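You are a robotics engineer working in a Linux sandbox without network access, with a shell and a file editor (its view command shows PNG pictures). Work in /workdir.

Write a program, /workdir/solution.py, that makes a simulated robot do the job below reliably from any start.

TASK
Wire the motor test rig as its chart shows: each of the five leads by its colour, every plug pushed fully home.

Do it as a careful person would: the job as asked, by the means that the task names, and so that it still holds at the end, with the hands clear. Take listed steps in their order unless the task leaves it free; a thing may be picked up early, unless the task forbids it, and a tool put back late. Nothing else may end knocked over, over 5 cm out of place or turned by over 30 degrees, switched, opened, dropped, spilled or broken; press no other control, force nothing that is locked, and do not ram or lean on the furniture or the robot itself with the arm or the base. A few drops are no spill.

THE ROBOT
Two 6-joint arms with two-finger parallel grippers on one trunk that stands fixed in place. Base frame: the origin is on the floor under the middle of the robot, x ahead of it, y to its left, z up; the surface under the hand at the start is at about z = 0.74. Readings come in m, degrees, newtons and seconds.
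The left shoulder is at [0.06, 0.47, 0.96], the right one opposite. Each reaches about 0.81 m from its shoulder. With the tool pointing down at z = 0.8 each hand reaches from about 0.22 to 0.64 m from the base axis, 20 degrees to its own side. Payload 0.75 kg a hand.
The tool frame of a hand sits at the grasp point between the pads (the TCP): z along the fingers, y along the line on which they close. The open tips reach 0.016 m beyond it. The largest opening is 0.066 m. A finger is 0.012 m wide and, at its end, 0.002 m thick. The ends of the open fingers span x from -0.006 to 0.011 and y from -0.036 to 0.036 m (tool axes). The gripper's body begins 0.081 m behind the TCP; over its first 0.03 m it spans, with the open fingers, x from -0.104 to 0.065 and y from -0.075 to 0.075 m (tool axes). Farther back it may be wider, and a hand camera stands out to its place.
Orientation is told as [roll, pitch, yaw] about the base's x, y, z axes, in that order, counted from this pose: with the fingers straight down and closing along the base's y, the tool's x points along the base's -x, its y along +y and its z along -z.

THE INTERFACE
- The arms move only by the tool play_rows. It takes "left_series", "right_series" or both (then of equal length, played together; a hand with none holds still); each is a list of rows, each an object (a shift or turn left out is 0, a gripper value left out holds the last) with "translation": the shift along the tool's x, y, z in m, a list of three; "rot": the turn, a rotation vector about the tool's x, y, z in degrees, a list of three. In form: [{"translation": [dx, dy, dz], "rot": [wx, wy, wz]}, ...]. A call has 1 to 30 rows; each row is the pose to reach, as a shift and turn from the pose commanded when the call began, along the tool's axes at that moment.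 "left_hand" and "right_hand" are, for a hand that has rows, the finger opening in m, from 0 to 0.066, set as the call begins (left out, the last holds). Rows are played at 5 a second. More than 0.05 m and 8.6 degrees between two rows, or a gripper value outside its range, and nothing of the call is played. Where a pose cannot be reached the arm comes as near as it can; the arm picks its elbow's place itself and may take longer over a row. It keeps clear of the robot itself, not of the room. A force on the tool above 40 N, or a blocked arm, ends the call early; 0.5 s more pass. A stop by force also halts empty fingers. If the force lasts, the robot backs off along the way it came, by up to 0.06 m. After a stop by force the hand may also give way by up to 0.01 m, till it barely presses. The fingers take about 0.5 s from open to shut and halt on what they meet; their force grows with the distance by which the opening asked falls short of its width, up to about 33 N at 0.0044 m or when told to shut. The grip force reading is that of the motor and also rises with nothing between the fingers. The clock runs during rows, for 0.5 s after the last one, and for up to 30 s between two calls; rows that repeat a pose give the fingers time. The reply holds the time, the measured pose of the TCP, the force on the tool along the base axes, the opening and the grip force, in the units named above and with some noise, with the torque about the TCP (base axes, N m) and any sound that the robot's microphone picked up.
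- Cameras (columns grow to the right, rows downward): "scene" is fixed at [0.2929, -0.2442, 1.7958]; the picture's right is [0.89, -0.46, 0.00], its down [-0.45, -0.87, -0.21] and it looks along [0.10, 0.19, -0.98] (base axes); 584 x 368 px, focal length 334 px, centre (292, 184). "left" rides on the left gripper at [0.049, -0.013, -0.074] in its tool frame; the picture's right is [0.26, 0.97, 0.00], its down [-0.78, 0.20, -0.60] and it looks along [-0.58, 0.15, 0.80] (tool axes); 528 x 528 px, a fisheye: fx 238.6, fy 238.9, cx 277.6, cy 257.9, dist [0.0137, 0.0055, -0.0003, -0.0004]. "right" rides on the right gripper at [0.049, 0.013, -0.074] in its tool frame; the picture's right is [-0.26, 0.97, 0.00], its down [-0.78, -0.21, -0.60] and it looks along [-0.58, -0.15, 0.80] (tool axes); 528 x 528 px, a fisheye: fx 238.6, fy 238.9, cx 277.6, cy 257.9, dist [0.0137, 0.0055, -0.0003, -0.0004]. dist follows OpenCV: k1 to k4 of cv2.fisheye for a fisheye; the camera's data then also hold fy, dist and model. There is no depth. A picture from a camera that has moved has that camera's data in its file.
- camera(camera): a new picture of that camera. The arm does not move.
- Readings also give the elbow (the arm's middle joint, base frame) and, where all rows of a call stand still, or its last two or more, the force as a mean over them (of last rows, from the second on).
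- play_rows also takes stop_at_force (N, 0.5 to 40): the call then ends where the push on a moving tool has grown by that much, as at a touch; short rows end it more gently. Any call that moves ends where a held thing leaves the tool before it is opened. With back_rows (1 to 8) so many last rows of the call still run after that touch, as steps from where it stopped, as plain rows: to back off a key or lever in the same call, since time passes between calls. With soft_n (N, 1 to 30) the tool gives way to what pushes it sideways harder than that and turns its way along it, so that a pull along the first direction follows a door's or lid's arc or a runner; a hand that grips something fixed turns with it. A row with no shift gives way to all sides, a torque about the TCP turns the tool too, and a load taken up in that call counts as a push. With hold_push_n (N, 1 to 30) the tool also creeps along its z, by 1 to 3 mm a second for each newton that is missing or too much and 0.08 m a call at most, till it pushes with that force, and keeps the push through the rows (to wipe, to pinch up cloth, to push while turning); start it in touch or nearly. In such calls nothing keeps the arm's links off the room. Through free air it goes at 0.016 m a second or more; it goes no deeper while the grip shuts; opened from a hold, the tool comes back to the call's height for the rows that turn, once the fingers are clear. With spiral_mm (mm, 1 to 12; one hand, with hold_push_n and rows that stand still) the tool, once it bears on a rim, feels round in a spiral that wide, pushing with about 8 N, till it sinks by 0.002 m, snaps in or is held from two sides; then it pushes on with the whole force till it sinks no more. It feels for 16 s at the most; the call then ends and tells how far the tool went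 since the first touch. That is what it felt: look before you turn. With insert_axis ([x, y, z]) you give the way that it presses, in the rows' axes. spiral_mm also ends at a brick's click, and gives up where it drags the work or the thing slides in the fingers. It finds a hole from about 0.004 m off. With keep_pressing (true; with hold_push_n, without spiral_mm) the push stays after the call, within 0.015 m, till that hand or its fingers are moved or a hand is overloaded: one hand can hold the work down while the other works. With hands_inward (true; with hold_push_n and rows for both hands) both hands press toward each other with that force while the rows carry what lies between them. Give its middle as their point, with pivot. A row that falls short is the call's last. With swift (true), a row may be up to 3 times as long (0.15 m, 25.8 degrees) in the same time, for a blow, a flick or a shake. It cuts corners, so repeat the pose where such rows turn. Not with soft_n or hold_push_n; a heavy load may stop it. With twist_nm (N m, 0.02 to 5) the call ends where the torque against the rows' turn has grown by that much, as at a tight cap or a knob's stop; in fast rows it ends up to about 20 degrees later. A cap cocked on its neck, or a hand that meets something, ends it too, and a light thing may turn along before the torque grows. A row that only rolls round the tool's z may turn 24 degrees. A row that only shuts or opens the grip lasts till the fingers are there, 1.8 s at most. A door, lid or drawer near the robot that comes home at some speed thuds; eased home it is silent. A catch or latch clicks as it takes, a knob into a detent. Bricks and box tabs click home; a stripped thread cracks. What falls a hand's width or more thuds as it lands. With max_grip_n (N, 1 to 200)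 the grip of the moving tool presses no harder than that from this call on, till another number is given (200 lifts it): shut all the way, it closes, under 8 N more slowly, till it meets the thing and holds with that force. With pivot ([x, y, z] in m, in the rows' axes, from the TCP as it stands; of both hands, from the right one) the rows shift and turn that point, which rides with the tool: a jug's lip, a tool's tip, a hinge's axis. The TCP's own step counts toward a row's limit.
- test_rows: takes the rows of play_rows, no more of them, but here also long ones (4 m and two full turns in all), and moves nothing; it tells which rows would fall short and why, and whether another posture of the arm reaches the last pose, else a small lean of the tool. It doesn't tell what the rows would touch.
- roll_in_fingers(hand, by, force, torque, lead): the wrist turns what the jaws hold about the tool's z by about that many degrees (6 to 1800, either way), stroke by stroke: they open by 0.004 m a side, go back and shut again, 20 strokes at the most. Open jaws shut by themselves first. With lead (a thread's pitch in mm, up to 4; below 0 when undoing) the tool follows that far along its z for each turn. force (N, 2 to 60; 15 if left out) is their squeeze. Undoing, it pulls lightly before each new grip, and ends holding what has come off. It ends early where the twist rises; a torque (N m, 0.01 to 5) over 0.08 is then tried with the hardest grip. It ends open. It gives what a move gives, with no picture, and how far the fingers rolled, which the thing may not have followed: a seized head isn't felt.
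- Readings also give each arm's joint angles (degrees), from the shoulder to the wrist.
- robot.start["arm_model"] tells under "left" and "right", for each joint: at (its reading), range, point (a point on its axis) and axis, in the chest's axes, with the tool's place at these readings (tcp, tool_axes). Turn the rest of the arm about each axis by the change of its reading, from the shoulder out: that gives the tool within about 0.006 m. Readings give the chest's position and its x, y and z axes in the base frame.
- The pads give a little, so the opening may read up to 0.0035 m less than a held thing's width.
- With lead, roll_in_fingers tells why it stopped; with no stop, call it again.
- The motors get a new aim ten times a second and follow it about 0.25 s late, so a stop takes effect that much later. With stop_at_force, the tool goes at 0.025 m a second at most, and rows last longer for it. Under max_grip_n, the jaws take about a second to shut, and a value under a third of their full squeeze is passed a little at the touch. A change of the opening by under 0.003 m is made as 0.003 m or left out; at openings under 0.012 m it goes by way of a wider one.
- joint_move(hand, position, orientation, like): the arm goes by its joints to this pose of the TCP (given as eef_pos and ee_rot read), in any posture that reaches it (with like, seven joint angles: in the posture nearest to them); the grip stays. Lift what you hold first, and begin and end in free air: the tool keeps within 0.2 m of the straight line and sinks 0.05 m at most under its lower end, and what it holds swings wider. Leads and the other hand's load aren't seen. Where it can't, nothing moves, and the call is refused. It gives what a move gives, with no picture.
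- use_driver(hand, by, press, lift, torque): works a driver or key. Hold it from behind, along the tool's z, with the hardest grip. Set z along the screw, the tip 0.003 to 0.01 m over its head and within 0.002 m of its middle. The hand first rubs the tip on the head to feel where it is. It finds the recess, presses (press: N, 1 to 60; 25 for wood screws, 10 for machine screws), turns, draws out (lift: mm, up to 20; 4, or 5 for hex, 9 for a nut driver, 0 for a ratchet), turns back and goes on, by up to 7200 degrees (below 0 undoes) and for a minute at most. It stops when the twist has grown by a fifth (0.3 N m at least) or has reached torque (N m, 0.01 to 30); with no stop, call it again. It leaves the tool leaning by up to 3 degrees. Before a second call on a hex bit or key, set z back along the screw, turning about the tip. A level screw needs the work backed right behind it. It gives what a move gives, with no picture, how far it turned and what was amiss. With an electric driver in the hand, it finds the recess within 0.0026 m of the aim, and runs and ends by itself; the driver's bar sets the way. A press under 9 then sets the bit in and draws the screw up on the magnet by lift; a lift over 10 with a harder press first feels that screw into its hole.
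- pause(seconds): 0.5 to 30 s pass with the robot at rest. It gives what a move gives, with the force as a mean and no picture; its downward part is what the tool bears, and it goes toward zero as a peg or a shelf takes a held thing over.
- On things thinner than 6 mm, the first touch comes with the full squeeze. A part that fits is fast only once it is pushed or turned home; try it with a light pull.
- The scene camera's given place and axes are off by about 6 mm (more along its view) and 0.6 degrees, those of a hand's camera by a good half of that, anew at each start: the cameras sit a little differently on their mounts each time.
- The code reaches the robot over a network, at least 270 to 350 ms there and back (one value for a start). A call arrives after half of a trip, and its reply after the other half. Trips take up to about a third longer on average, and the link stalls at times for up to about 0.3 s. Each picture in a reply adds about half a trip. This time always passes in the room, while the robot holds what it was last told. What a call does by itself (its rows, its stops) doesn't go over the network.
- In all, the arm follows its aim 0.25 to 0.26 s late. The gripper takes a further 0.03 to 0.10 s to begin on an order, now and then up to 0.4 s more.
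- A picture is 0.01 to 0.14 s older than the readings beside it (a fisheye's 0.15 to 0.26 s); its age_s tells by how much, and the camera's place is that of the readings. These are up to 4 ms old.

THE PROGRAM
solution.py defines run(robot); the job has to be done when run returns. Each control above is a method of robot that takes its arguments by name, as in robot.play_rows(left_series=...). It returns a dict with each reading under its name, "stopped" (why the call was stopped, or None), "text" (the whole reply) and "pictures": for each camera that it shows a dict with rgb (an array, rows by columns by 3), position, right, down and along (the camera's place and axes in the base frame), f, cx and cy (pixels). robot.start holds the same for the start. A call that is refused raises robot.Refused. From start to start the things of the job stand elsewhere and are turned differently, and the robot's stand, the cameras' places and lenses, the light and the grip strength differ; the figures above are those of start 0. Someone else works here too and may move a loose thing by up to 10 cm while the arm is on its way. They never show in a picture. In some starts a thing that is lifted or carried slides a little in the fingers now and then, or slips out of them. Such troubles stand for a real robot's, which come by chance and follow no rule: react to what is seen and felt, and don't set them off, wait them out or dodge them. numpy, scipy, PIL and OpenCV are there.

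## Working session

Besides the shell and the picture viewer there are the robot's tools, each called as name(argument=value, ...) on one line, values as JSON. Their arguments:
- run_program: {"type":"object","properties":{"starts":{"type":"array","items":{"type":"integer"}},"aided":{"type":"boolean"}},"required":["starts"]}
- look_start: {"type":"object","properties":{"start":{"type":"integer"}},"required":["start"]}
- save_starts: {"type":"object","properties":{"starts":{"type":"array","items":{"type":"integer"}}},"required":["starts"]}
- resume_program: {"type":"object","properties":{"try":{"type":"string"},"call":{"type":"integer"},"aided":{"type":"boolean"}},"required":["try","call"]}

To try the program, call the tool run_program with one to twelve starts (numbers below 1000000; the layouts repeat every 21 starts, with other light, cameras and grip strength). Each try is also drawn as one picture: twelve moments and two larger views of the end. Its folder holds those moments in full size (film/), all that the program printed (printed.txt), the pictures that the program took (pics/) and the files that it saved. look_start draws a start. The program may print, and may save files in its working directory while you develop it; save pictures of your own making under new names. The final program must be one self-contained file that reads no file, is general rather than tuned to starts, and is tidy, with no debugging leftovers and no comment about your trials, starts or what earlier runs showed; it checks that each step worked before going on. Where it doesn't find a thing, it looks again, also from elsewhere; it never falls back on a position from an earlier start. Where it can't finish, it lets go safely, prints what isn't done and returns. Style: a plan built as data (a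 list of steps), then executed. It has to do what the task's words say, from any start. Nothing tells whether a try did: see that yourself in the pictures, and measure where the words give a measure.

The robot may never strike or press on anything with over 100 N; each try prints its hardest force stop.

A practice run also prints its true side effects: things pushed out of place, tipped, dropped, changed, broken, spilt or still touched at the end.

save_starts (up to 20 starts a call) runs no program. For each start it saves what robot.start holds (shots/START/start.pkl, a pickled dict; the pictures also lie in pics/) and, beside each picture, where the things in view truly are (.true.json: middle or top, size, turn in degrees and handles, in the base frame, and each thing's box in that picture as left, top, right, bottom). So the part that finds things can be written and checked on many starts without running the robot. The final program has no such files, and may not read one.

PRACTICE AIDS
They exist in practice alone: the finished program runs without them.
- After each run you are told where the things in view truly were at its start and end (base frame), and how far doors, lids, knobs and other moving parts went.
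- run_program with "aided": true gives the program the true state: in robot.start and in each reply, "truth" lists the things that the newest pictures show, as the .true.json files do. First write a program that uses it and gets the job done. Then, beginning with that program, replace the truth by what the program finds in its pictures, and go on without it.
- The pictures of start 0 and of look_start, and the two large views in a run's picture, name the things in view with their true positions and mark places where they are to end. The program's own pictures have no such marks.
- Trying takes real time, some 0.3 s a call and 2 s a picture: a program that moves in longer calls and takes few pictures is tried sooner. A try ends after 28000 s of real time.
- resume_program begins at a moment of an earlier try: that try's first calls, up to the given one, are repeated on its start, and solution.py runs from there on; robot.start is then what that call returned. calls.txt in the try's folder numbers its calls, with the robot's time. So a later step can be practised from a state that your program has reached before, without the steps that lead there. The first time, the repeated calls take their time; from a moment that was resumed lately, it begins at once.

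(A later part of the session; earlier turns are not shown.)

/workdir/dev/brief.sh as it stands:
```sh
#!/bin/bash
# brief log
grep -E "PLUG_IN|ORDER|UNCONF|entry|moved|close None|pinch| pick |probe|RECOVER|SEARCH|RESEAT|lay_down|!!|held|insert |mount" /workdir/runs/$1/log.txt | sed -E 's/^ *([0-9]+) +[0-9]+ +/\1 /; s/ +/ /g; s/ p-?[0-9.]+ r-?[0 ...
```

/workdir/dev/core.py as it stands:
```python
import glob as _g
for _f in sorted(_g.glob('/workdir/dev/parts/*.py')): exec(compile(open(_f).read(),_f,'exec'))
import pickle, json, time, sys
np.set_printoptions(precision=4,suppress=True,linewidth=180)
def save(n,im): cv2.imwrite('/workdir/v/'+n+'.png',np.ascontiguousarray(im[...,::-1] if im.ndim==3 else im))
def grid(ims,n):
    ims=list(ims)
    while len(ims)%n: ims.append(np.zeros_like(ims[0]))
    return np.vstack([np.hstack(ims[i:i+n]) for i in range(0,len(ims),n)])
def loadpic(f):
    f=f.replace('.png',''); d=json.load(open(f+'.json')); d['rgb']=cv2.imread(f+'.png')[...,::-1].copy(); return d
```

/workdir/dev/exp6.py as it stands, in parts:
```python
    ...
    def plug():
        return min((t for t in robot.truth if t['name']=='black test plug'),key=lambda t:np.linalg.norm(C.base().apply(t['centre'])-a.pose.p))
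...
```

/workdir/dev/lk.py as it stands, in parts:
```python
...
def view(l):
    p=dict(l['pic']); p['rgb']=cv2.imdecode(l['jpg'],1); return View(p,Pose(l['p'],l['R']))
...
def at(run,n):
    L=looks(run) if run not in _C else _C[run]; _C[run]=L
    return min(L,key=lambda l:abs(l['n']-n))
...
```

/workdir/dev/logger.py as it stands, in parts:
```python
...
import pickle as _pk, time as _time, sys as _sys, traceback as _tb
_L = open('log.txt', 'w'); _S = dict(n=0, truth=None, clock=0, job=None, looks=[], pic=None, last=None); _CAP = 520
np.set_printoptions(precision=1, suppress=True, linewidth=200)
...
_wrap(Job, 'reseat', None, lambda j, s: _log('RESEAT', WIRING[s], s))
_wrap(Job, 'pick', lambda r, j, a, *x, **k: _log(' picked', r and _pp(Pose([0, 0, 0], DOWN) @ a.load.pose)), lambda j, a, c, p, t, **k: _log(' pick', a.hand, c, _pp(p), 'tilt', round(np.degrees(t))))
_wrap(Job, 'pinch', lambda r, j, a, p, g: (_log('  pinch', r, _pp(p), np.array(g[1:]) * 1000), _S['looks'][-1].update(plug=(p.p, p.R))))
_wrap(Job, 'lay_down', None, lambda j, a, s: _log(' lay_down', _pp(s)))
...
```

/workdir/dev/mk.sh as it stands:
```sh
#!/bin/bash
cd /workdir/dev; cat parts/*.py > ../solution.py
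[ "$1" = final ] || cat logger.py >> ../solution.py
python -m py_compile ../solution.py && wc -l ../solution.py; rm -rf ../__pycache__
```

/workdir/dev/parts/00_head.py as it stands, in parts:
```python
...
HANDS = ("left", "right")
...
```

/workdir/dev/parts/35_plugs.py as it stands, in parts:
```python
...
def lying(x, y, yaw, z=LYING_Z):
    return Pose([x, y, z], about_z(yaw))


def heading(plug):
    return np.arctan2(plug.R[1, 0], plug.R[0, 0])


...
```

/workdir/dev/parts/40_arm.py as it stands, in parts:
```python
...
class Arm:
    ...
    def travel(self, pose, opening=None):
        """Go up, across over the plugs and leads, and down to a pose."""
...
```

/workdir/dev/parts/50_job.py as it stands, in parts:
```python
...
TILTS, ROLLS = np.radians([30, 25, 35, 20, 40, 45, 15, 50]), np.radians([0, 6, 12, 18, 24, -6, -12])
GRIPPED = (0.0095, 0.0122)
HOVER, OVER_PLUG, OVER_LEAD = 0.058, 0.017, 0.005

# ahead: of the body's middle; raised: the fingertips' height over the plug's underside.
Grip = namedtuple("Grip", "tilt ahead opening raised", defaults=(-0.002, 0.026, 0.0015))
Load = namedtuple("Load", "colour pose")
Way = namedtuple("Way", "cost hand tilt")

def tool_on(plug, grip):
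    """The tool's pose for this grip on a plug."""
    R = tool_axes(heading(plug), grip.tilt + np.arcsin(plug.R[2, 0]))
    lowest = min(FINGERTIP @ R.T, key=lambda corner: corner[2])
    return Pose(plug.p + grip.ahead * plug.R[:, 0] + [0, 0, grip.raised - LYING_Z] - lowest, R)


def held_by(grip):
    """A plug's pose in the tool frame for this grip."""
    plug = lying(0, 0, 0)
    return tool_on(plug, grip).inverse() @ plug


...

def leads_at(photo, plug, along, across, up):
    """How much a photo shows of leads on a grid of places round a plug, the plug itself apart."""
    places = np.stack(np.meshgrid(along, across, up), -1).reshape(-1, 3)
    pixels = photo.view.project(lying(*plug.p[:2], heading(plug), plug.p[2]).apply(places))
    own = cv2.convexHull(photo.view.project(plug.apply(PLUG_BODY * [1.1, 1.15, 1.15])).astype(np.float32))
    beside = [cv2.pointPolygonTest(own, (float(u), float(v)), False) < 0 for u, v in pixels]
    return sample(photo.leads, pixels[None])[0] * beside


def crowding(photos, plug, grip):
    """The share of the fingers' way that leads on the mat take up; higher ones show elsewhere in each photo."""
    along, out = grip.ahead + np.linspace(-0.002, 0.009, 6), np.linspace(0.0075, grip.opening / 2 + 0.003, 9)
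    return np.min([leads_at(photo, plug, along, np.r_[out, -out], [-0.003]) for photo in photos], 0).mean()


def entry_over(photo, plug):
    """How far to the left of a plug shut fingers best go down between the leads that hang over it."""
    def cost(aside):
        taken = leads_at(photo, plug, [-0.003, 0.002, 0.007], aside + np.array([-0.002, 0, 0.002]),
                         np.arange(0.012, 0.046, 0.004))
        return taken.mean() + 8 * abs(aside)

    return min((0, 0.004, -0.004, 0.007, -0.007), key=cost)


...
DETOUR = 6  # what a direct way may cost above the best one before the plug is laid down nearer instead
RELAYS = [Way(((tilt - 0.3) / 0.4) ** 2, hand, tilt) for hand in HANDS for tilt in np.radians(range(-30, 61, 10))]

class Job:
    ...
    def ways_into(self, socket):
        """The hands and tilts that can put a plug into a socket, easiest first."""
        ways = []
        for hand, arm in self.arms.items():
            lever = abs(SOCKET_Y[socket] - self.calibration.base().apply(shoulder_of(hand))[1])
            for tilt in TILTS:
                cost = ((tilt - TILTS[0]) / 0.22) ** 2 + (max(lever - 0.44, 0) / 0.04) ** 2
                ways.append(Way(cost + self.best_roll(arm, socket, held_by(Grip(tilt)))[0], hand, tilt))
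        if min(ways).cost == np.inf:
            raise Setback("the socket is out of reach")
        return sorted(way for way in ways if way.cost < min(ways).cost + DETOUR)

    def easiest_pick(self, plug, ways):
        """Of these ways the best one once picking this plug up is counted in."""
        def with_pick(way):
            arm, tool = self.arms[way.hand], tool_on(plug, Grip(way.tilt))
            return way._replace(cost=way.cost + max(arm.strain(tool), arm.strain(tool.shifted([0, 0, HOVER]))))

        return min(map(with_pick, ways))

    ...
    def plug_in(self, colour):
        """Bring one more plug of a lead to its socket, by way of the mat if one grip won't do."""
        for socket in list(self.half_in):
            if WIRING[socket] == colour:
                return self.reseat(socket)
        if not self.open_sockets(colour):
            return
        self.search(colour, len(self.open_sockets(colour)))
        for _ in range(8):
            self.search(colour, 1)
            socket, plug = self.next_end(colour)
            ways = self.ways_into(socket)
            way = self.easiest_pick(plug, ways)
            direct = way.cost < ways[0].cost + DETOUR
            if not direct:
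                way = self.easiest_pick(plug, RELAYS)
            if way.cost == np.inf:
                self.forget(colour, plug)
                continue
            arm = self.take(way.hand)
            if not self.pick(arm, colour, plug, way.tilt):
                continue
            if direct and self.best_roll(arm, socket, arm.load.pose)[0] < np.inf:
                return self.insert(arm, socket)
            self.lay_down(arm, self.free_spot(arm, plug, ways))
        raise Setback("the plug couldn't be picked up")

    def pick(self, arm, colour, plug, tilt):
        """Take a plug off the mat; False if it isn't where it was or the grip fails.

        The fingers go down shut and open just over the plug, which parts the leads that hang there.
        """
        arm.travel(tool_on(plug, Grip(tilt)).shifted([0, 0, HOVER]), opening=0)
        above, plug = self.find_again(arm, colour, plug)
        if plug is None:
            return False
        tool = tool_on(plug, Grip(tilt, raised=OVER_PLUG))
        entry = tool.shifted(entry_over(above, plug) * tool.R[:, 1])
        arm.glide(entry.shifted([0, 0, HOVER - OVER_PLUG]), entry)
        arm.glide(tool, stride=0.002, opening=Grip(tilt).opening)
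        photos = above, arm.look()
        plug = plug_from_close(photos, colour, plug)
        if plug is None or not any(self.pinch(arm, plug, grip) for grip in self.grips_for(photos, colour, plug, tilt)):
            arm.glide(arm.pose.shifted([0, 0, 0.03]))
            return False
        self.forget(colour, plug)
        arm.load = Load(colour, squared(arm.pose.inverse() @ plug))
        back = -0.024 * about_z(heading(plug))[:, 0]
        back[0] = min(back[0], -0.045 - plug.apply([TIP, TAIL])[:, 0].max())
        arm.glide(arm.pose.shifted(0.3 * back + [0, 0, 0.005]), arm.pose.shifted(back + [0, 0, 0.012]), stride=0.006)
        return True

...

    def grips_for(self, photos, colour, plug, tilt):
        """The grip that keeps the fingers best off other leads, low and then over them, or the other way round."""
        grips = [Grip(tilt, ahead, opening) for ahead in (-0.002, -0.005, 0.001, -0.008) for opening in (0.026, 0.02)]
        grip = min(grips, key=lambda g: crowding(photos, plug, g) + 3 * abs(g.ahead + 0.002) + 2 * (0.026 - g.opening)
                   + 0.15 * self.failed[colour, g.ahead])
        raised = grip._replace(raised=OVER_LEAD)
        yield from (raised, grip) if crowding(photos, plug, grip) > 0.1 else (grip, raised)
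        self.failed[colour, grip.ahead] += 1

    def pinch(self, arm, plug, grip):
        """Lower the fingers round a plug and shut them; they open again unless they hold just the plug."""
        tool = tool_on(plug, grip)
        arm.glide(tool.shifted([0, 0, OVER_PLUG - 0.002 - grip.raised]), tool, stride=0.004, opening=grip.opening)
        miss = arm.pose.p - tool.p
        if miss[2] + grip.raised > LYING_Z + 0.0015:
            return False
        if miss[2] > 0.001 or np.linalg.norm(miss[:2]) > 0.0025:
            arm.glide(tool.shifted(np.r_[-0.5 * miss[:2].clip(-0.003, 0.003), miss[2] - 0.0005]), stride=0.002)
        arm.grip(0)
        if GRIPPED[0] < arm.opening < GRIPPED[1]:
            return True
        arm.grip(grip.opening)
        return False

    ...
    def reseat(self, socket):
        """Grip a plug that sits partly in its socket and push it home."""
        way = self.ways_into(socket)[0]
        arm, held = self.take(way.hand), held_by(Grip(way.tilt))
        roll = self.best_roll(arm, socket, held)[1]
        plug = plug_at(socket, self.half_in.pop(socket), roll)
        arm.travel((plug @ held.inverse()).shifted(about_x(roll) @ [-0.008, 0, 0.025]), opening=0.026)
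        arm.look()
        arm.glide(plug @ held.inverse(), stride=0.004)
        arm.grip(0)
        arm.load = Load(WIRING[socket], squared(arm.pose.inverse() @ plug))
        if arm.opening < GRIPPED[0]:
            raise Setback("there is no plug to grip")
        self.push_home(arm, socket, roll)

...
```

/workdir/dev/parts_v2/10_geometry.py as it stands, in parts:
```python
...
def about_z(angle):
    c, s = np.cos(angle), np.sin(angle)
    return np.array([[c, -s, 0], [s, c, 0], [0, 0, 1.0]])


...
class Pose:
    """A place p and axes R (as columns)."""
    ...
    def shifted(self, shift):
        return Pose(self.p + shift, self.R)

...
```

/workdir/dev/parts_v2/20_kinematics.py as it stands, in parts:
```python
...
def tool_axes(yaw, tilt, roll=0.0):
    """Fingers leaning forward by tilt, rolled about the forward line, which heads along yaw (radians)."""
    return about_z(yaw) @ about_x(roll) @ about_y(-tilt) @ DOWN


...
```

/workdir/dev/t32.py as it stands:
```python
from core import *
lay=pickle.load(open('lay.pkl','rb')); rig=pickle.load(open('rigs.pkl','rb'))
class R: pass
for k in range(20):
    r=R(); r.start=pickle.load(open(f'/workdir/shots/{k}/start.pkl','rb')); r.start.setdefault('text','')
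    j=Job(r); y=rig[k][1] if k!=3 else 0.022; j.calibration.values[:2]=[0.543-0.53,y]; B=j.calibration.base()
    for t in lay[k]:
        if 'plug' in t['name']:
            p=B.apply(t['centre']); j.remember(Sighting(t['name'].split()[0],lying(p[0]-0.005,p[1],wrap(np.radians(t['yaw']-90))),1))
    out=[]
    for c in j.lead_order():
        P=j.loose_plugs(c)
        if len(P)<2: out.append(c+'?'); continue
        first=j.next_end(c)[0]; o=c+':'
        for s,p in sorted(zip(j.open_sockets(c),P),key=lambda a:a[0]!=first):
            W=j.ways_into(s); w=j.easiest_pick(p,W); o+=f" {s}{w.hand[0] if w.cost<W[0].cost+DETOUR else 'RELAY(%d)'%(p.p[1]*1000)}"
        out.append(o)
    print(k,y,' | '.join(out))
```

```bash
cd /workdir/dev; python - <<'E'
p='parts/50_job.py'; s=open(p).read()
def rep(a,b,n=1):
    global s
    assert s.count(a)>=1,a
    s=s.replace(a,b)
rep('''GRIPPED = (0.0095''','''SWIVELS = np.radians([0, 12, -12, 24, -24])
GRIPPED = (0.0095''')
rep('''# ahead: of the body's middle; raised: the fingertips' height over the plug's underside.
Grip = namedtuple("Grip", "tilt ahead opening raised", defaults=(-0.002, 0.026, 0.0015))''','''# swivel: by which the shutting fingers turn the plug; ahead: of the body's middle;
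# raised: the fingertips' height over the plug's underside.
Grip = namedtuple("Grip", "tilt swivel ahead opening raised", defaults=(0.0, -0.002, 0.026, 0.0015))''')
rep('"cost hand tilt"','"cost hand grip"')
rep("R = tool_axes(heading(plug), grip.tilt","R = tool_axes(heading(plug) + grip.swivel, grip.tilt")
rep('''def leads_at(photo, plug, along, across, up):
    """How much a photo shows of leads on a grid of places round a plug, the plug itself apart."""''','''def leads_at(photo, plug, grip, along, across, up):
    """How much a photo shows of leads on a grid of places round a grip, the plug itself apart."""''')
rep("places = np.stack(np.meshgrid(along, across, up), -1)","places = np.stack(np.meshgrid(grip.ahead + along, across, up), -1)")
rep("lying(*plug.p[:2], heading(plug), plug.p[2])","Pose(plug.p, about_z(heading(plug) + grip.swivel))")
rep("along, out = grip.ahead + np.linspace(-0.002, 0.009, 6)","along, out = np.linspace(-0.002, 0.009, 6)")
rep("leads_at(photo, plug, along, np.r_","leads_at(photo, plug, grip, along, np.r_")
rep("def entry_over(photo, plug):","def entry_over(photo, plug, grip):")
rep('''leads_at(photo, plug, [-0.003, 0.002, 0.007], aside + np.array([-0.002, 0, 0.002]),
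                         np.arange(0.012, 0.046, 0.004))''','''leads_at(photo, plug, grip, np.linspace(0, 0.009, 3), aside + np.linspace(-0.002, 0.002, 3),
                         np.arange(0.012, 0.046, 0.004))''')
rep("hand, tilt) for hand in HANDS for tilt in np.radians(range(-30, 61, 10))]","hand, Grip(tilt))\n          for hand in HANDS for tilt in np.radians(range(-30, 61, 10))]")
rep("held_by(Grip(tilt)))[0], hand, tilt))","held_by(Grip(tilt)))[0], hand, Grip(tilt)))")
rep('''        def with_pick(way):
            arm, tool = self.arms[way.hand], tool_on(plug, Grip(way.tilt))
            return way._replace(cost=way.cost + max(arm.strain(tool), arm.strain(tool.shifted([0, 0, HOVER]))))

        return min(map(with_pick, ways))''','''        def with_pick(way, swivel):
            arm, grip = self.arms[way.hand], way.grip._replace(swivel=swivel)
            strain = max(arm.strain(tool_on(plug, grip._replace(raised=height))) for height in (0, HOVER))
            return Way(way.cost + strain + (swivel / 0.3) ** 2, way.hand, grip)

        return min(with_pick(way, swivel) for way in ways for swivel in SWIVELS)''')
rep("self.pick(arm, colour, plug, way.tilt)","self.pick(arm, colour, plug, way.grip)")
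rep("def pick(self, arm, colour, plug, tilt):","def pick(self, arm, colour, plug, grip):")
rep("arm.travel(tool_on(plug, Grip(tilt)).shifted([0, 0, HOVER]), opening=0)","arm.travel(tool_on(plug, grip._replace(raised=HOVER)), opening=0)")
rep("tool_on(plug, Grip(tilt, raised=OVER_PLUG))","tool_on(plug, grip._replace(raised=OVER_PLUG))")
rep("entry_over(above, plug)","entry_over(above, plug, grip)")
rep("opening=Grip(tilt).opening","opening=grip.opening")
rep("self.pinch(arm, plug, grip) for grip in self.grips_for(photos, colour, plug, tilt))","self.pinch(arm, plug, g) for g in self.grips_for(photos, colour, plug, grip))")
rep("about_z(heading(plug))[:, 0]","about_z(heading(plug) + grip.swivel)[:, 0]")
rep("def grips_for(self, photos, colour, plug, tilt):","def grips_for(self, photos, colour, plug, grip):")
rep("grips = [Grip(tilt, ahead, opening) for ahead in (-0.002, -0.005, 0.001, -0.008) for opening in (0.026, 0.02)]","grips = [grip._replace(ahead=ahead, opening=opening) for ahead in (-0.002, -0.005, 0.001, -0.008)\n                 for opening in (0.026, 0.02 + 0.012 * abs(grip.swivel))]")
rep("held_by(Grip(way.tilt))","held_by(way.grip)")
open(p,'w').write(s)
p='logger.py'; s=open(p).read()
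rep("'tilt', round(np.degrees(t)))","'tilt', round(np.degrees(t.tilt)), 'sw', round(np.degrees(t.swivel)))")
rep("np.array(g[1:]) * 1000","np.array(g[2:]) * 1000")
open(p,'w').write(s)
p='t32.py'; s=open(p).read()
rep("{w.hand[0] if","{w.hand[0]+('%+d'%np.degrees(w.grip.swivel).round() if w.grip.swivel else '') if")
open(p,'w').write(s)
E
./mk.sh; time python t32.py
```

```text
1599 ../solution.py
0 -0.028 red: 2l 3l | yellow: 5r 7r | blue: 10r 8r | purple? | black: 1l 6l+12
1 -0.004 red: 2l 3l | yellow: 5l-12 7r | blue: 8r 10r | purple: 11r 9r+12 | black: 1l 6l
2 0.012 red: 2l 3l | yellow: 5l-12 7r | blue: 8r 10r | purple: 11r 9r+12 | black: 6l 1l
3 0.022 yellow: 5l-24 7r | blue: 8r 10r | purple: 11r+12 9RELAY(61) | red: 2l 3l | black: 6l 1l+12
4 0.022000000000000002 red: 2l 3l | yellow: 5RELAY(-120) 7r | blue: 8r 10r | purple: 11r 9r+12 | black: 6l+12 1l
5 -0.04 red: 2l 3l | yellow: 5r 7r | blue: 8r+12 10r+12 | purple: 11r 9r | black: 1l 6RELAY(168)
6 0.02 purple: 11r 9r | red: 2l 3l | yellow: 5l-12 7r | blue: 8r 10r | black: 6l 1l+12
7 -0.036000000000000004 red: 2l 3l | yellow: 5r 7r | blue: 8r 10r | purple: 11r 9r | black: 1l 6RELAY(162)
8 0.022000000000000002 red: 2l 3l | yellow: 5l-12 7r | blue: 10r 8r | purple: 11r 9r+12 | black: 1l+12 6l
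9 0.008000000000000004 red: 2l 3l | yellow: 5l-24 7r | blue: 8r 10r-12 | purple: 11r 9r | black: 6l 1l
10 -0.104 purple: 11r 9r | red: 2l 3l-24 | yellow: 5r 7r | blue: 8r-12 10r-12 | black: 6RELAY(222) 1l
11 0.08600000000000001 yellow: 5l-12 7r-12 | blue: 8r 10r | purple: 11r+24 9RELAY(92) | black: 1l 6l | red: 2l 3l
12 -0.034 purple: 11r 9r+24 | black: 6RELAY(218) 1l+12 | red: 2l 3l | yellow: 5l 7r | blue: 8r+12 10r+12
13 0.0019999999999999983 yellow: 7r 5l | blue: 10r 8r | purple: 11r 9r+12 | red: 3l 2l | black: 6l+12 1l+12
14 0.022000000000000002 yellow: 5RELAY(-200) 7r-12 | blue: 10r-12 8r-12 | purple: 11r 9r | red: 2l 3l | black: 1l 6l+12
15 0.004 purple: 11r 9r | red: 2l 3l | yellow: 5RELAY(-187) 7r | blue: 8r-12 10r-12 | black: 6l 1l+12
16 0.06 yellow: 5l 7r | blue: 8r 10r | purple: 11r 9r+24 | red: 2l+12 3l | black: 6l 1l
17 0.068 red: 2l 3l | yellow: 5l 7l-12 | blue: 8r 10r | purple: 11r 9r+24 | black: 6l+12 1l
18 0.006000000000000002 red: 2l 3l+12 | yellow: 5l-12 7r | blue: 8r-12 10r-12 | purple? | black: 6l+12 1l+12
19 0.0019999999999999983 yellow: 5l-12 7r | blue: 8r 10r | purple: 11r 9r | red: 2l 3l | black: 6l+12 1l
real	0m41.792s
user	0m41.911s
sys	0m0.072s
```

```bash
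cd /workdir/dev; sed -i 's/_CAP = 520/_CAP = 460/' logger.py; ./mk.sh
```

```text
1599 ../solution.py
```

run_program(starts=[0,1,2,3,4,5], aided=true)

```text
start 0: the program ran to its end; ended at 540 s after 272 calls; force stops 0; side effects: none; picture: runs/011_start0/film.png
truly, at the start (base frame, m): red test lead middle [0.371, 0.125, 0.742]; red test plug middle [0.494, 0.167, 0.746], turned 89.0 degrees; red test plug middle [0.492, 0.079, 0.746], turned 89.0 degrees; yellow test lead middle [0.277, -0.172, 0.743]; yellow test plug middle [0.39, -0.125, 0.746], turned 87.0 degrees; yellow test plug middle [0.406, -0.212, 0.746], turned 92.0 degrees; black test lead middle [0.333, 0.279, 0.742]; black test plug middle [0.461, 0.262, 0.746], turned 63.0 degrees; black test plug middle [0.421, 0.184, 0.746], turned 63.0 degrees; blue test lead middle [0.266, -0.186, 0.744]; blue test plug middle [0.395, -0.177, 0.746], turned 77.0 degrees; blue test plug middle [0.371, -0.261, 0.746], turned 77.0 degrees; purple test lead middle [0.365, -0.097, 0.742]; purple test plug middle [0.482, -0.146, 0.746], turned 86.0 degrees
truly, at the end (base frame, m): red test lead middle [0.411, 0.139, 0.764]; red test plug middle [0.529, 0.179, 0.788], turned 90.0 degrees; red test plug middle [0.529, 0.112, 0.788], turned 90.0 degrees; yellow test lead middle [0.432, -0.08, 0.767]; yellow test plug middle [0.529, 0.024, 0.788], turned 91.0 degrees; yellow test plug middle [0.529, -0.085, 0.788], turned 91.0 degrees; black test lead middle [0.427, 0.093, 0.769]; black test plug middle [0.529, 0.227, 0.788], turned 90.0 degrees; black test plug middle [0.529, -0.041, 0.788], turned 90.0 degrees; blue test lead middle [0.423, -0.176, 0.769]; blue test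 plug middle [0.529, -0.239, 0.788], turned 90.0 degrees; blue test plug middle [0.529, -0.129, 0.788], turned 91.0 degrees; purple test lead middle [0.414, -0.212, 0.763]; purple test plug middle [0.529, -0.173, 0.788], turned 90.0 degrees; purple test plug middle [0.529, -0.285, 0.788], turned 90.0 degrees
All ten plugs are home.

start 1: the program ran to its end; ended at 607 s after 311 calls; force stops 0; side effects: none; picture: runs/011_start1/film.png
truly, at the start (base frame, m): red test lead middle [0.3, 0.11, 0.744]; red test plug middle [0.432, 0.098, 0.746], turned 66.0 degrees; red test plug middle [0.384, 0.012, 0.746], turned 65.0 degrees; yellow test lead middle [0.304, -0.088, 0.742]; yellow test plug middle [0.432, -0.063, 0.746], turned 81.0 degrees; yellow test plug middle [0.418, -0.15, 0.746], turned 81.0 degrees; black test lead middle [0.366, 0.146, 0.743]; black test plug middle [0.451, 0.244, 0.746], turned 119.0 degrees; black test plug middle [0.494, 0.167, 0.746], turned 119.0 degrees; blue test lead middle [0.286, -0.263, 0.742]; blue test plug middle [0.409, -0.22, 0.746], turned 90.0 degrees; blue test plug middle [0.408, -0.308, 0.746], turned 90.0 degrees; purple test lead middle [0.33, 0.015, 0.742]; purple test plug middle [0.452, 0.059, 0.746], turned 90.0 degrees; purple test plug middle [0.452, -0.029, 0.746], turned 90.0 degrees
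truly, at the end (base frame, m): red test lead middle [0.411, 0.189, 0.764]; red test plug middle [0.529, 0.229, 0.788], turned 90.0 degrees; red test plug middle [0.529, 0.162, 0.788], turned 90.0 degrees; yellow test lead middle [0.412, 0.011, 0.764]; yellow test plug middle [0.529, 0.074, 0.788], turned 90.0 degrees; yellow test plug middle [0.529, -0.035, 0.788], turned 90.0 degrees; black test lead middle [0.434, 0.148, 0.76]; black test plug middle [0.529, 0.277, 0.788], turned 90.0 degrees; black test plug middle [0.529, 0.009, 0.788], turned 90.0 degrees; blue test lead middle [0.41, -0.131, 0.766]; blue test plug middle [0.529, -0.079, 0.788], turned 90.0 degrees; blue test plug middle [0.529, -0.189, 0.788], turned 90.0 degrees; purple test lead middle [0.432, -0.128, 0.769]; purple test plug middle [0.529, -0.123, 0.788], turned 90.0 degrees; purple test plug middle [0.528, -0.235, 0.788], turned 90.0 degrees
All ten plugs are home.

start 2: the program ran to its end; ended at 666 s after 364 calls; force stops 0; side effects: none; picture: runs/011_start2/film.png
truly, at the start (base frame, m): red test lead middle [0.373, 0.167, 0.742]; red test plug middle [0.496, 0.208, 0.746], turned 89.0 degrees; red test plug middle [0.494, 0.12, 0.746], turned 89.0 degrees; yellow test lead middle [0.294, -0.106, 0.742]; yellow test plug middle [0.424, -0.101, 0.746], turned 73.0 degrees; yellow test plug middle [0.398, -0.185, 0.746], turned 73.0 degrees; black test lead middle [0.342, 0.315, 0.742]; black test plug middle [0.444, 0.395, 0.746], turned 108.0 degrees; black test plug middle [0.471, 0.312, 0.746], turned 108.0 degrees; blue test lead middle [0.298, -0.241, 0.742]; blue test plug middle [0.427, -0.256, 0.746], turned 63.0 degrees; blue test plug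 middle [0.388, -0.335, 0.746], turned 63.0 degrees; purple test lead middle [0.285, 0.018, 0.742]; purple test plug middle [0.41, 0.051, 0.746], turned 85.0 degrees; purple test plug middle [0.402, -0.037, 0.746], turned 85.0 degrees
truly, at the end (base frame, m): red test lead middle [0.41, 0.192, 0.764]; red test plug middle [0.529, 0.229, 0.788], turned 90.0 degrees; red test plug middle [0.529, 0.162, 0.788], turned 90.0 degrees; yellow test lead middle [0.416, 0.006, 0.763]; yellow test plug middle [0.529, 0.074, 0.788], turned 90.0 degrees; yellow test plug middle [0.529, -0.035, 0.788], turned 90.0 degrees; black test lead middle [0.429, 0.142, 0.765]; black test plug middle [0.529, 0.277, 0.788], turned 90.0 degrees; black test plug middle [0.529, 0.009, 0.788], turned 90.0 degrees; blue test lead middle [0.41, -0.131, 0.765]; blue test plug middle [0.529, -0.079, 0.788], turned 90.0 degrees; blue test plug middle [0.529, -0.189, 0.788], turned 90.0 degrees; purple test lead middle [0.428, -0.136, 0.766]; purple test plug middle [0.529, -0.123, 0.788], turned 90.0 degrees; purple test plug middle [0.529, -0.235, 0.788], turned 90.0 degrees
plug_in yellow: the pin doesn't find the hole
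plug_in black: the plug didn't snap home
All ten plugs are home.

start 3: the program ran to its end; ended at 1025 s after 460 calls; force stops 0; side effects: none; picture: runs/011_start3/film.png
truly, at the start (base frame, m): red test lead middle [0.307, 0.1, 0.743]; red test plug middle [0.378, 0.206, 0.746], turned 125.0 degrees; red test plug middle [0.432, 0.136, 0.747], turned 124.0 degrees; yellow test lead middle [0.339, -0.145, 0.742]; yellow test plug middle [0.456, -0.089, 0.746], turned 96.0 degrees; yellow test plug middle [0.464, -0.176, 0.746], turned 95.0 degrees; black test lead middle [0.278, 0.306, 0.742]; black test plug middle [0.398, 0.354, 0.746], turned 92.0 degrees; black test plug middle [0.401, 0.266, 0.746], turned 92.0 degrees; blue test lead middle [0.354, -0.208, 0.745]; blue test plug middle [0.474, -0.25, 0.746], turned 53.0 degrees; blue test plug middle [0.424, -0.32, 0.746], turned 50.0 degrees; purple test lead middle [0.32, 0.076, 0.745]; purple test plug middle [0.449, 0.083, 0.746], turned 77.0 degrees; purple test plug middle [0.426, 0.0, 0.746], turned 71.0 degrees
truly, at the end (base frame, m): red test lead middle [0.451, 0.052, 0.78]; red test plug middle [0.515, -0.125, 0.765], turned 80.0 degrees; yellow test lead middle [0.445, -0.023, 0.778]; yellow test plug middle [0.529, 0.074, 0.788], turned 91.0 degrees; yellow test plug middle [0.529, -0.035, 0.788], turned 90.0 degrees; black test lead middle [0.278, 0.306, 0.742]; black test plug middle [0.398, 0.354, 0.746], turned 92.0 degrees; black test plug middle [0.401, 0.266, 0.746], turned 92.0 degrees; blue test lead middle [0.411, -0.132, 0.763]; blue test plug middle [0.529, -0.079, 0.788], turned 90.0 degrees; blue test plug middle [0.529, -0.189, 0.788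], turned 90.0 degrees; purple test lead middle [0.419, -0.151, 0.768]; purple test plug middle [0.528, -0.123, 0.788], turned 90.0 degrees; purple test plug middle [0.529, -0.235, 0.788], turned 90.0 degrees
plug_in red: the plug couldn't be picked up
CAPPED

start 4: the program ran to its end; ended at 966 s after 460 calls; force stops 1, the hardest at 40 N; side effects: rig purple lead b is still touched; picture: runs/011_start4/film.png
truly, at the start (base frame, m): red test lead middle [0.35, 0.182, 0.742]; red test plug middle [0.478, 0.202, 0.746], turned 79.0 degrees; red test plug middle [0.461, 0.116, 0.746], turned 79.0 degrees; yellow test lead middle [0.287, -0.166, 0.743]; yellow test plug middle [0.399, -0.098, 0.746], turned 104.0 degrees; yellow test plug middle [0.414, -0.184, 0.746], turned 101.0 degrees; black test lead middle [0.355, 0.367, 0.742]; black test plug middle [0.483, 0.389, 0.746], turned 80.0 degrees; black test plug middle [0.468, 0.303, 0.746], turned 80.0 degrees; blue test lead middle [0.333, -0.249, 0.743]; blue test plug middle [0.46, -0.231, 0.746], turned 77.0 degrees; blue test plug middle [0.444, -0.319, 0.746], turned 78.0 degrees; purple test lead middle [0.364, 0.015, 0.742]; purple test plug middle [0.478, 0.078, 0.746], turned 99.0 degrees; purple test plug middle [0.492, -0.009, 0.746], turned 99.0 degrees
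truly, at the end (base frame, m): red test lead middle [0.41, 0.197, 0.763]; red test plug middle [0.529, 0.229, 0.788], turned 90.0 degrees; red test plug middle [0.529, 0.162, 0.788], turned 90.0 degrees; yellow test lead middle [0.441, -0.028, 0.773]; yellow test plug middle [0.529, 0.074, 0.788], turned 91.0 degrees; yellow test plug middle [0.529, -0.035, 0.788], turned 90.0 degrees; black test lead middle [0.427, 0.144, 0.77]; black test plug middle [0.529, 0.277, 0.788], turned 90.0 degrees; black test plug middle [0.529, 0.009, 0.788], turned 89.0 degrees; blue test lead middle [0.412, -0.133, 0.762]; blue test plug middle [0.529, -0.079, 0.788], turned 90.0 degrees; blue test plug middle [0.529, -0.189, 0.788], turned 90.0 degrees; purple test lead middle [0.422, -0.137, 0.782]; purple test plug middle [0.529, -0.123, 0.788], turned 40.0 degrees; purple test plug middle [0.452, -0.263, 0.796], turned -13.0 degrees
plug_in purple: stopped in row 1 (right hand): the held thing left the tool; the commanded pose is now the measured one
plug_in purple: stopped in row 4 (right hand): the held thing left the tool; the commanded pose is now the measured one
plug_in purple: stopped in row 19 (right hand): the force on the tool passed its limit at 40 N (the readings are from after the stop); the commanded pose is now the measured one
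plug_in purple: the plug didn't snap home
CAPPED

start 5: the program ran to its end; ended at 608 s after 312 calls; force stops 0; side effects: none; picture: runs/011_start5/film.png
truly, at the start (base frame, m): red test lead middle [0.313, 0.021, 0.743]; red test plug middle [0.438, 0.052, 0.746], turned 84.0 degrees; red test plug middle [0.429, -0.036, 0.746], turned 84.0 degrees; yellow test lead middle [0.362, -0.189, 0.742]; yellow test plug middle [0.48, -0.134, 0.746], turned 95.0 degrees; yellow test plug middle [0.488, -0.222, 0.746], turned 95.0 degrees; black test lead middle [0.279, 0.232, 0.742]; black test plug middle [0.405, 0.201, 0.746], turned 56.0 degrees; black test plug middle [0.356, 0.128, 0.746], turned 56.0 degrees; blue test lead middle [0.366, -0.391, 0.742]; blue test plug middle [0.434, -0.281, 0.746], turned 128.0 degrees; blue test plug middle [0.489, -0.35, 0.746], turned 128.0 degrees; purple test lead middle [0.321, -0.068, 0.742]; purple test plug middle [0.431, 0.004, 0.746], turned 101.0 degrees; purple test plug middle [0.449, -0.082, 0.746], turned 101.0 degrees
truly, at the end (base frame, m): red test lead middle [0.41, 0.133, 0.764]; red test plug middle [0.529, 0.179, 0.788], turned 91.0 degrees; red test plug middle [0.529, 0.112, 0.788], turned 91.0 degrees; yellow test lead middle [0.447, -0.096, 0.774]; yellow test plug middle [0.529, 0.024, 0.788], turned 91.0 degrees; yellow test plug middle [0.529, -0.085, 0.788], turned 90.0 degrees; black test lead middle [0.427, 0.098, 0.769]; black test plug middle [0.529, 0.227, 0.788], turned 90.0 degrees; black test plug middle [0.529, -0.041, 0.788], turned 91.0 degrees; blue test lead middle [0.412, -0.181, 0.761]; blue test plug middle [0.529, -0.129, 0.788], turned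 90.0 degrees; blue test plug middle [0.529, -0.239, 0.788], turned 90.0 degrees; purple test lead middle [0.431, -0.178, 0.771]; purple test plug middle [0.529, -0.173, 0.788], turned 90.0 degrees; purple test plug middle [0.529, -0.285, 0.788], turned 90.0 degrees
All ten plugs are home.
```

```bash
cd /workdir/dev; sed -i 's/| cut -c1-110 |/| sed -E "s, \\[-2\\. 26\\. 1\\.5\\],,; s, y-?0 p(-?[0-9.]+) r-?0 tip, p\\1,; s,^([0-9]+) held \\[[^]]*\\],held,; s,^[0-9]+ (probe|pinch|moved|entry|!! SNAP),\\1,; s, sw 0,,; s, y -?[0-9.]+ roll, r," | cut -c1-110 |/' brief.sh; ./brief.sh 011_start3 | cut -c1-1500;  ./brief.sh 011_start4 | cut -c1-1500
```

```text
 | 6 mount [-4.5 0.3 6.6 0.8 -0.8 1.2] | 17 mount [ 5.8 3.5 -6.4 -2. -0.4 0.1] | 23 ORDER yellow blue purple red black
23 PLUG_IN yellow [5, 7] | 24 pick left yellow [ -86.5 -109.8 5.9] y7 t 50 sw -24 | pinch True [ -85.9 -111.1 5.8] y6 p-0.0 r1 | 32 insert 5 r -0.0 | held p0.5 [ 0.6 -0.1 0.9] 0.88 0.011 | probe False 0 | probe True 0 | !! SNAP
49 PLUG_IN yellow [7] | 50 pick right yellow [ -77.6 -199.1 5.8] y4 t 30 | moved | 52 pick right yellow [ -74.7 -196.3 5.9] y-41 t 30 | pinch True [ -74.6 -196.7 5.9] y-42 p-0.5 r2 | 60 insert 7 r 6.0 | held p-0.2 [-0.2 -0.3 0.9] 0.75 0.0108 | probe False 0 | probe False 0 | probe True 1.1 | !! SNAP
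80 PLUG_IN blue [8, 10] | 80 pick right blue [ -67.8 -269.7 5.9] y-43 t 30 | pinch True [ -67.7 -269.6 5.7] y-41 p-0.3 r-1 | 89 insert 8 r 0.0 | held p0.2 [ 0.3 -0.5 1.6] 0.78 0.0108 | probe True 0 | !! SNAP
101 PLUG_IN blue [10] | 101 pick right blue [-117.8 -339.9 5.9] y-41 t 30 | pinch True [-116.4 -339.1 5.8] y-49 p-0.0 r-2 | 110 insert 10 r 0.0 | held p0.3 [ 0.9 -0.6 1.2] 0.79 0.0108 | probe True 0 | !! SNAP
123 PLUG_IN purple [9, 11] | 123 pick right purple [-116.8 -20.8 5.9] y-18 t 30 | pinch True [-116.3 -21.3 5.7] y-20 p-1.0 r1 | 131 insert 11 r 0.0 | held p0.9 [-0.7 -0.3 1.9] 0.58 0.0108 | probe True 0 | !! SNAP
143 PLUG_IN purple [9] | 143 pick right purple [-93.3 62.2 5.9] y-11 t 45 sw 24 | moved | 145 pick right purple [-88.3 72.3 5.7] y35 t 40 | pinch True [-88.7 72.1 5.7] y35 p-0.4 r-1 [ 1. 20. 5.] | 154 insert 9 r 0.0 | held p2.6 [-1.4 -0.3 2.4] 0.51 0.0108 | probe False 0 | probe False 0 | probe True 1.1 | !! SNAP
174 PLUG_IN red [2, 3] | 175 pick left red [-164.2 181. 5.9] y36 t 30 | moved | 177 pick left red [-158.6 179.2 5.9] y71 t 30 | pinch True [-159.1 179. 6.1] y71 p-0.5 r-2 | 186 insert 2 r -0.0 | held p1.1 [-1.3 0.1 1.1] 0.62 0.0108 | probe True 0 | !! SNAP
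199 PLUG_IN red [3] | 199 pick left red [-103.3 79.8 5.9] y59 t 30 | moved | 201 pick left red [-109.9 115.3 5.9] y36 t 30 | moved | 203 SEARCH red 1 | 228 pick right red [ -8.3 -134.1 6. ] y-64 t 40 sw 24 | moved | 230 SEARCH red 1 | 256 pick right red [ -8.6 -134.3 6. ] y-62 t 40 sw 24 | moved | 258 SEARCH red 1 | 284 pick right red [ -8.6 -133.9 6. ] y-64 t 40 sw 24 | moved | 286 SEARCH red 1 | 312 pick right red [ -8.8 -134. 6.1] y-66 t 40 sw 24 | moved | 314 SEARCH red 1 | 340 pick right red [ -8.6 -133.9 6. ] y-65 t 40 sw 24 | moved | 342 SEARCH red 1 | 368 pick right red [ -8.9 -134.1 6. ] y-63 t 40 sw 24 | moved
370 RECOVER Setback("the plug couldn't be picked up")
371 PLUG_IN red [3] | 371 SEARCH red 1 | 397 pick right red [ -12.2 -133.6 6. ] y-65 t 40 sw 24 | moved | 399 SEARCH red 1 | 425 pick right red [ -12.1 -133.7 6. ] y-65 t 40 sw 24 | moved | 427 SEARCH red 1 | 453 pick right red [ -12.2 -133.5 6. ] y-64 t 40 sw 24 | moved | 455 SEARCH red 1
 | 6 mount [-1.2 1.2 -2.7 2.5 -2.4 -1.5] | 17 mount [ 0.7 1.5 -1.5 -2.4 -1.5 -1.6] | 23 ORDER red yellow blue purple black
23 PLUG_IN red [2, 3] | 24 pick left red [-64.5 180.4 6. ] y-8 t 25 | pinch True [-65.2 180.7 5.9] y-11 p-0.5 r-2 | 32 insert 2 r -0.0 | held p3.7 [0.4 0.1 2. ] 0.88 0.0109 | probe True 0 | !! SNAP
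45 PLUG_IN red [3] | 45 pick left red [-81.5 94.4 5.9] y-12 t 30 | pinch True [-82.1 94.2 6. ] y-11 p-0.2 r-1 | 54 insert 3 r -0.0 | held p-1.4 [-0.6 0.3 -1.1] 0.57 0.0112 | probe True 0 | !! SNAP
67 PLUG_IN yellow [5, 7] | 68 pick right yellow [-144.1 -118.7 5.9] y14 t 20 | pinch True [-143.7 -120.4 5.7] y14 p-0.0 r-1 | 76 lay_down [-130. -80. 6.] y-6 p0.0 r0 | 82 pick left yellow [-129.6 -81.7 5.7] y2 t 35 sw -12 | entry -4.0 | pinch True [-130.3 -81.4 5.6] y3 p-0.5 r-0 | 90 insert 5 r -0.0 | held p-0.3 [ 0.6 -0. 0.1] 0.84 0.0109 | probe True 0 | !! SNAP
103 PLUG_IN yellow [7] | 104 pick right yellow [-127.9 -206.9 5.9] y13 t 35 | moved | 106 pick right yellow [-111.3 -210.7 5.7] y-23 t 30 | pinch True [-111.9 -211. 5.9] y-22 p-0.8 r0 | 114 insert 7 r 6.0 | held p-1.7 [ 0.3 -0.2 0.6] 0.87 0.0109 | probe True 0 | !! SNAP
127 PLUG_IN blue [8, 10] | 127 pick right blue [ -81.3 -251.7 5.8] y-28 t 30 | moved | 129 pick right blue [ -76.6 -231.3 6. ] y-83 t 30 | pinch True [ -76.8 -231.5 5.7] y-85 p-0.9 r-1 | 137 insert 8 r 0.0 | held p0.7 [ 0.3 -0.3 1.8] 0.83 0.0109 | probe False 0 | probe False 0 | probe True 1.1 | !! SNAP
158 PLUG_IN blue [10] | 158 pick right blue [-119.6 -271.1 5.8] y-73 t 30 | pinch True [-121.2 -261.8 5.9] y-64 p-0.4 r1 | 167 insert 10 r 0.0 | held p0.3 [ 0.6 -0.3 0.9] 0.85 0.0109 | probe True 0 | !! SNAP
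179 PLUG_IN purple [9, 11] | 179 pick right purple [-50.7 -31.3 5.7] y10 t 30 | pinch True [-51. -31.7 5.9] y9 p-0.5 r-0 | 188 insert 11 r 0.0 | held p0.5 [-0.5 -0.2 1.3] 0.7 0.0109 | probe True 0 | 200 !! ['stopped in row 1 (right hand): the held thing left the tool; the commanded pose is now the measured o
200 RECOVER Halted('stopped in row 1 (right hand): the held thing left the tool; the commanded pose is now the
202 PLUG_IN purple [9, 11] | 202 SEARCH purple 2 | 216 pick right purple [ -16. -256.6 41.5] y178 t -10 | moved | 219 pick right purple [-58.3 55.7 6. ] y60 t 40 | pinch False [-56.3 50.3 5.8] y58 p-0.7 r2 [ 1. 26. 1.5] | pinch False [-56.3 50.3 5.8] y58 p-0.7 r2 [ 1. 26. 5.] | 228 pick right purple [-60.2 52. 5.9] y59 t 40 | pinch True [-58.2 48.3 5.6] y56 p-0.7 r1 | 237 insert 9 r 0.0 | held p2.6 [-0.9 -0.5 1.6] 0.53 0.0109 | probe False 0 | probe False 0 | probe False 1.1 | probe False -1.1 | held p-3.0 [-0.6 -0.2 -1.6] 0.56 0.0109 | probe False 0 | probe True 2.0 | 269 !! ['stopped in row 4 (right hand): the held thing left the tool; the commanded pose is now the measured o
269 RECOVER Halted('stopped in row 4 (right hand): the held thing left the tool; the commanded pose is now the
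271 PLUG_IN purple [9, 11] | 271 SEARCH purple 2 | 309 pick right purple [ 11.2 -105.1 5.9] y-1 t 35 | 310 !! ['stopped in row 19 (right hand): the force on the tool passed its limit at 40 N (the readings are from
310 RECOVER Halted('stopped in row 19 (right hand): the force on the tool passed its limit at 40 N (the readin
311 PLUG_IN purple [9, 11] | 311 SEARCH purple 2 | 325 pick right purple [ -20.5 -142.9 46.6] y-0 t 30 | entry -7.0 | pinch True [ -20.7 -143.5 47.3] y-4 p1.7 r6 | 333 insert 11 r 0.0 | held p0.8 [-0.1 -0.3 1.4] 0.59 0.0109 | probe False 0 | probe False 0 | probe False 1.1 | probe True -1.1
354 RECOVER Setback("the plug didn't snap home") | 355 lay_down [-110. -280. 6.] y0 p0.0 r0
360 PLUG_IN purple [9, 11] | 360 pick right purple [-156.8 -255.1 6.1] y-76 t 30 | pinch True [-156.7 -254.9 5.8] y-77 p-0.3 r-0 | 369 insert 9 r 0.0 | held p-0.4 [-0.8 -0. 0.8] 0.66 0.0109 | probe False 0 | probe True 0 | !! SNAP
384 PLUG_IN black [1, 6] | 385 pick left black [-74.9 281.1 5.9] y-10 t 40 sw 12 | pinch True [-74.8 280.9 5.8] y-10 p-0.0 r1 | 393 insert 6 r -6.0 | held p-0.3 [ 0.5 0.1 -0.2] 0.86 0.0109 | probe False 0 | probe False 0 | probe True 1.1 | !! SNAP
413 PLUG_IN black [1] | 413 pick left black [-59.5 367.3 5.9] y-9 t 20 | moved | 415 pick left black [-70.4 332.6 6.3] y64 t 30 | pinch True [-71.2 331.3 5.7] y63 p0.2 r1 | 424 insert 1 r -0.0 | held p1.6 [0.4 0.3 0.2] 0.67 0.0109 | probe True 0 | !! SNAP | 446 UNCONFIRMED 11 | 446 ORDER purple
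446 PLUG_IN purple [11] | 446 pick right purple [-110. -280. 6.] y0 t 30 | moved | 448 pick right purple [ -17.2 -259.5 45.3] y-2 t 30 | moved | 450 pick right purple [ -18.8 -257.4 44.7] y179 t -10 | pinch True [ -21.3 -256.9 45. ] y-179 p-2.9 r0 | 459 lay_down [ -90. -280. 6.] y77 p0.0 r0
```

```bash
cd /workdir/dev; grep -E "^(19[3-9]|20[0-2]|26[2-9]|27[0-1]) " ../runs/011_start4/log.txt | cut -c1-250; grep -E "^(19[8-9]|20[0-3]) " ../runs/011_start3/log.txt | cut -c1-250
cat > t33.py <<'E'
from lk import *
ims=[]
for n in (174,187,200,202,205,229): 
    l=at('011_start3',n); im=(255*(view(l).rgb/200).clip(0,1)**0.7).astype(np.uint8)[::-1,::-1].copy(); cv2.putText(im,str(l['n']),(5,20),0,0.7,(255,255,0),2); ims.append(cv2.resize(im,(440,440)))
save('a',grid(ims,3))
E
python t33.py
```

```text
193   390   glide [ -26.2 -256.6   68.7] err [-0.7  0.1  0.3] [ 0.3  0.3 -0. ] dq 0.29 0.06 1.25 0.55 -0.05 -0.25 F [-6.4 -3.   2. ]
194   392   press 3 x 4.3 tip [   4.6 -256.6   48.9] err [0.4 0.5 0.6] [-0.1  0.   0. ] dq 1.09 0.38 1.21 0.29 0.49 0.16 F [-7.1 -1.8  0.7]
195   394   press 8 x 7.1 tip [   8.1 -256.    50.1] err [0.8 0.8 1.6] [ 0.2 -0.3  0.2] dq 2.16 0.41 1.95 0.52 0.23 0.59 F [-15.4  -2.9   2.1]
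195   394  probe True 0 right purple
196   395   press 12 x 10.6 tip [  10.2 -255.4   50.1] err [-0.5  1.4  1.6] [-0.1 -0.2  0.5] dq 3.19 0.51 2.40 1.22 0.67 0.13 F [-22.7  -5.1   1.8]
197   397   press 15 x 12.7 tip [  14.1 -255.1   50.7] err [1.2 1.7 2.1] [-0.2 -0.4  0.6] dq 3.82 0.79 2.38 1.39 0.90 0.19 F [-24.   -3.6  -0.1]
198   399   press 18 x 12.8 tip [  16.9 -255.3   51.8] err [3.8 1.4 2.9] [-0.1 -0.9  0.6] dq 4.37 1.03 2.47 1.11 0.83 0.71 F [-20.9  -0.7  -2.7]
199   401   press 21 x 12.8 tip [  19.2 -255.2   52.6] err [6.  1.3 3.6] [ 0.1 -1.2  0.8] dq 4.80 1.21 2.63 1.51 0.55 0.35 F [-22.2  -0.4  -4.8]
200   402       !! ['stopped in row 1 (right hand): the held thing left the tool; the commanded pose is now the measured one']
200   402 RECOVER Halted('stopped in row 1 (right hand): the held thing left the tool; the commanded pose is now the measured one')
201   406   glide [ -55.1 -258.    73.4] err [-0.8 -1.  -3.1] [-0.3  0.   0.2] dq -0.19 2.05 0.13 -0.41 0.05 0.33 F [ 3.8  2.4 -1.9]
202   407   grip 0.026 0.0259 [ -56.9 -258.    70.5]
202   407 PLUG_IN purple [9, 11]
202   407 SEARCH purple 2
262   532   glide [ -34.  -144.6   72.7] err [ 0.5 -0.9 -0.3] [ 0.1  0.  -0. ] dq 0.15 0.33 1.14 -0.40 -0.37 0.71 F [-4.  -2.7  1.2]
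263   534   glide [ -28.  -144.6   72.7] err [-1.2  0.8 -0.3] [0.  0.1 0. ] dq 0.37 0.33 1.15 -0.29 -0.12 0.74 F [-6.  -4.2  3.2]
264   535   press 3 x 3.8 tip [   3.7 -143.9   50. ] err [-0.1  1.1  1.7] [ 0.   0.1 -0.1] dq 1.29 0.38 1.01 0.69 0.14 0.21 F [-7.9 -3.   1.8]
265   537   press 8 x 6.2 tip [   6.3 -143.5   50.7] err [0.  1.4 2.2] [-0.3 -0.1  0.4] dq 2.97 0.53 1.39 1.26 0.14 -0.11 F [-17.2  -4.4   2.7]
265   537  probe True 2.0 right purple
266   539   press 12 x 8.8 tip [   7.6 -142.5   50.5] err [-1.2  2.4  2. ] [-0.7 -0.2  0.7] dq 4.51 0.71 1.67 1.76 0.39 -0.21 F [-23.4  -7.3   2.9]
267   540   press 15 x 10.1 tip [  11.  -142.7   50.7] err [0.7 2.2 2.1] [-0.4 -0.4  0.6] dq 5.33 0.95 1.77 1.83 0.16 0.29 F [-23.   -4.1   2.5]
268   542   press 18 x 12.8 tip [  15.4 -142.6   51.3] err [2.3 2.2 2.6] [-0.6 -0.7  0.9] dq 6.21 1.14 1.83 1.98 0.10 0.14 F [-23.4  -4.   -2.2]
269   544       !! ['stopped in row 4 (right hand): the held thing left the tool; the commanded pose is now the measured one']
269   544 RECOVER Halted('stopped in row 4 (right hand): the held thing left the tool; the commanded pose is now the measured one')
270   548   glide [ -56.8 -146.9   75.5] err [ 0.4 -0.5 -3.3] [0.1 0.1 0.2] dq -0.34 2.26 0.04 0.29 -0.70 -0.08 F [ 3.5  3.8 -3.2]
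271   549   grip 0.026 0.0259 [ -55.8 -147.5   72.8]
271   549 PLUG_IN purple [9, 11]
271   549 SEARCH purple 2
198   386   glide [-25.  206.6  93.1] err [ 0.4  1.2 -0.4] [ 0.1  0.1 -0. ] dq -0.29 1.90 -0.08 0.42 -0.06 -0.41 F [ 3.5 -2.3 -2.5]
199   386     sight left True [ 0.2 -0.2 -0. ] [-0.1 -0.1 -0. ]
199   386       true red te [ -8.4 210.4  48.1] [0.529, 0.229, 0.788] 1.0 90
199   386  inserted
199   386 PLUG_IN red [3]
199   386  pick left red [-103.3   79.8    5.9] y59 p-0.4 r0 tilt 30 sw 0
200   392   travel left [-104.1   78.4   76.6] err [-1.   0.1  0.5] [ 0.2  0.1 -0. ] dq -0.05 0.31 0.01 0.32 0.18 -0.34 F [-1.  -0.4  1.4]
201   392     sight left True [ 0.5 -0.2  0.1] [ 0.  -0.1  0.1]
201   392       true yellow [-7.1 55.3 48.1] [0.529, 0.074, 0.788] 1.0 90
201   392   moved
201   392  picked False
201   392  pick left red [-109.9  115.3    5.9] y36 p-0.9 r-0 tilt 30 sw 0
202   396   travel left [-111.   114.5   76.6] err [-0.7  1.2 -0.8] [0.1 0.1 0.3] dq 0.12 0.37 0.13 0.38 0.04 -0.11 F [0.  0.3 0.6]
203   396     sight left True [ 0.3  0.1 -0.3] [-0.  0. -0.]
203   396       true yellow [-7.2 55.4 48. ] [0.529, 0.074, 0.788] 1.0 90
203   396     saw black [-141.  244.    6.] 5 0.89;
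203   396   moved
203   396  picked False
203   396 SEARCH red 1
```

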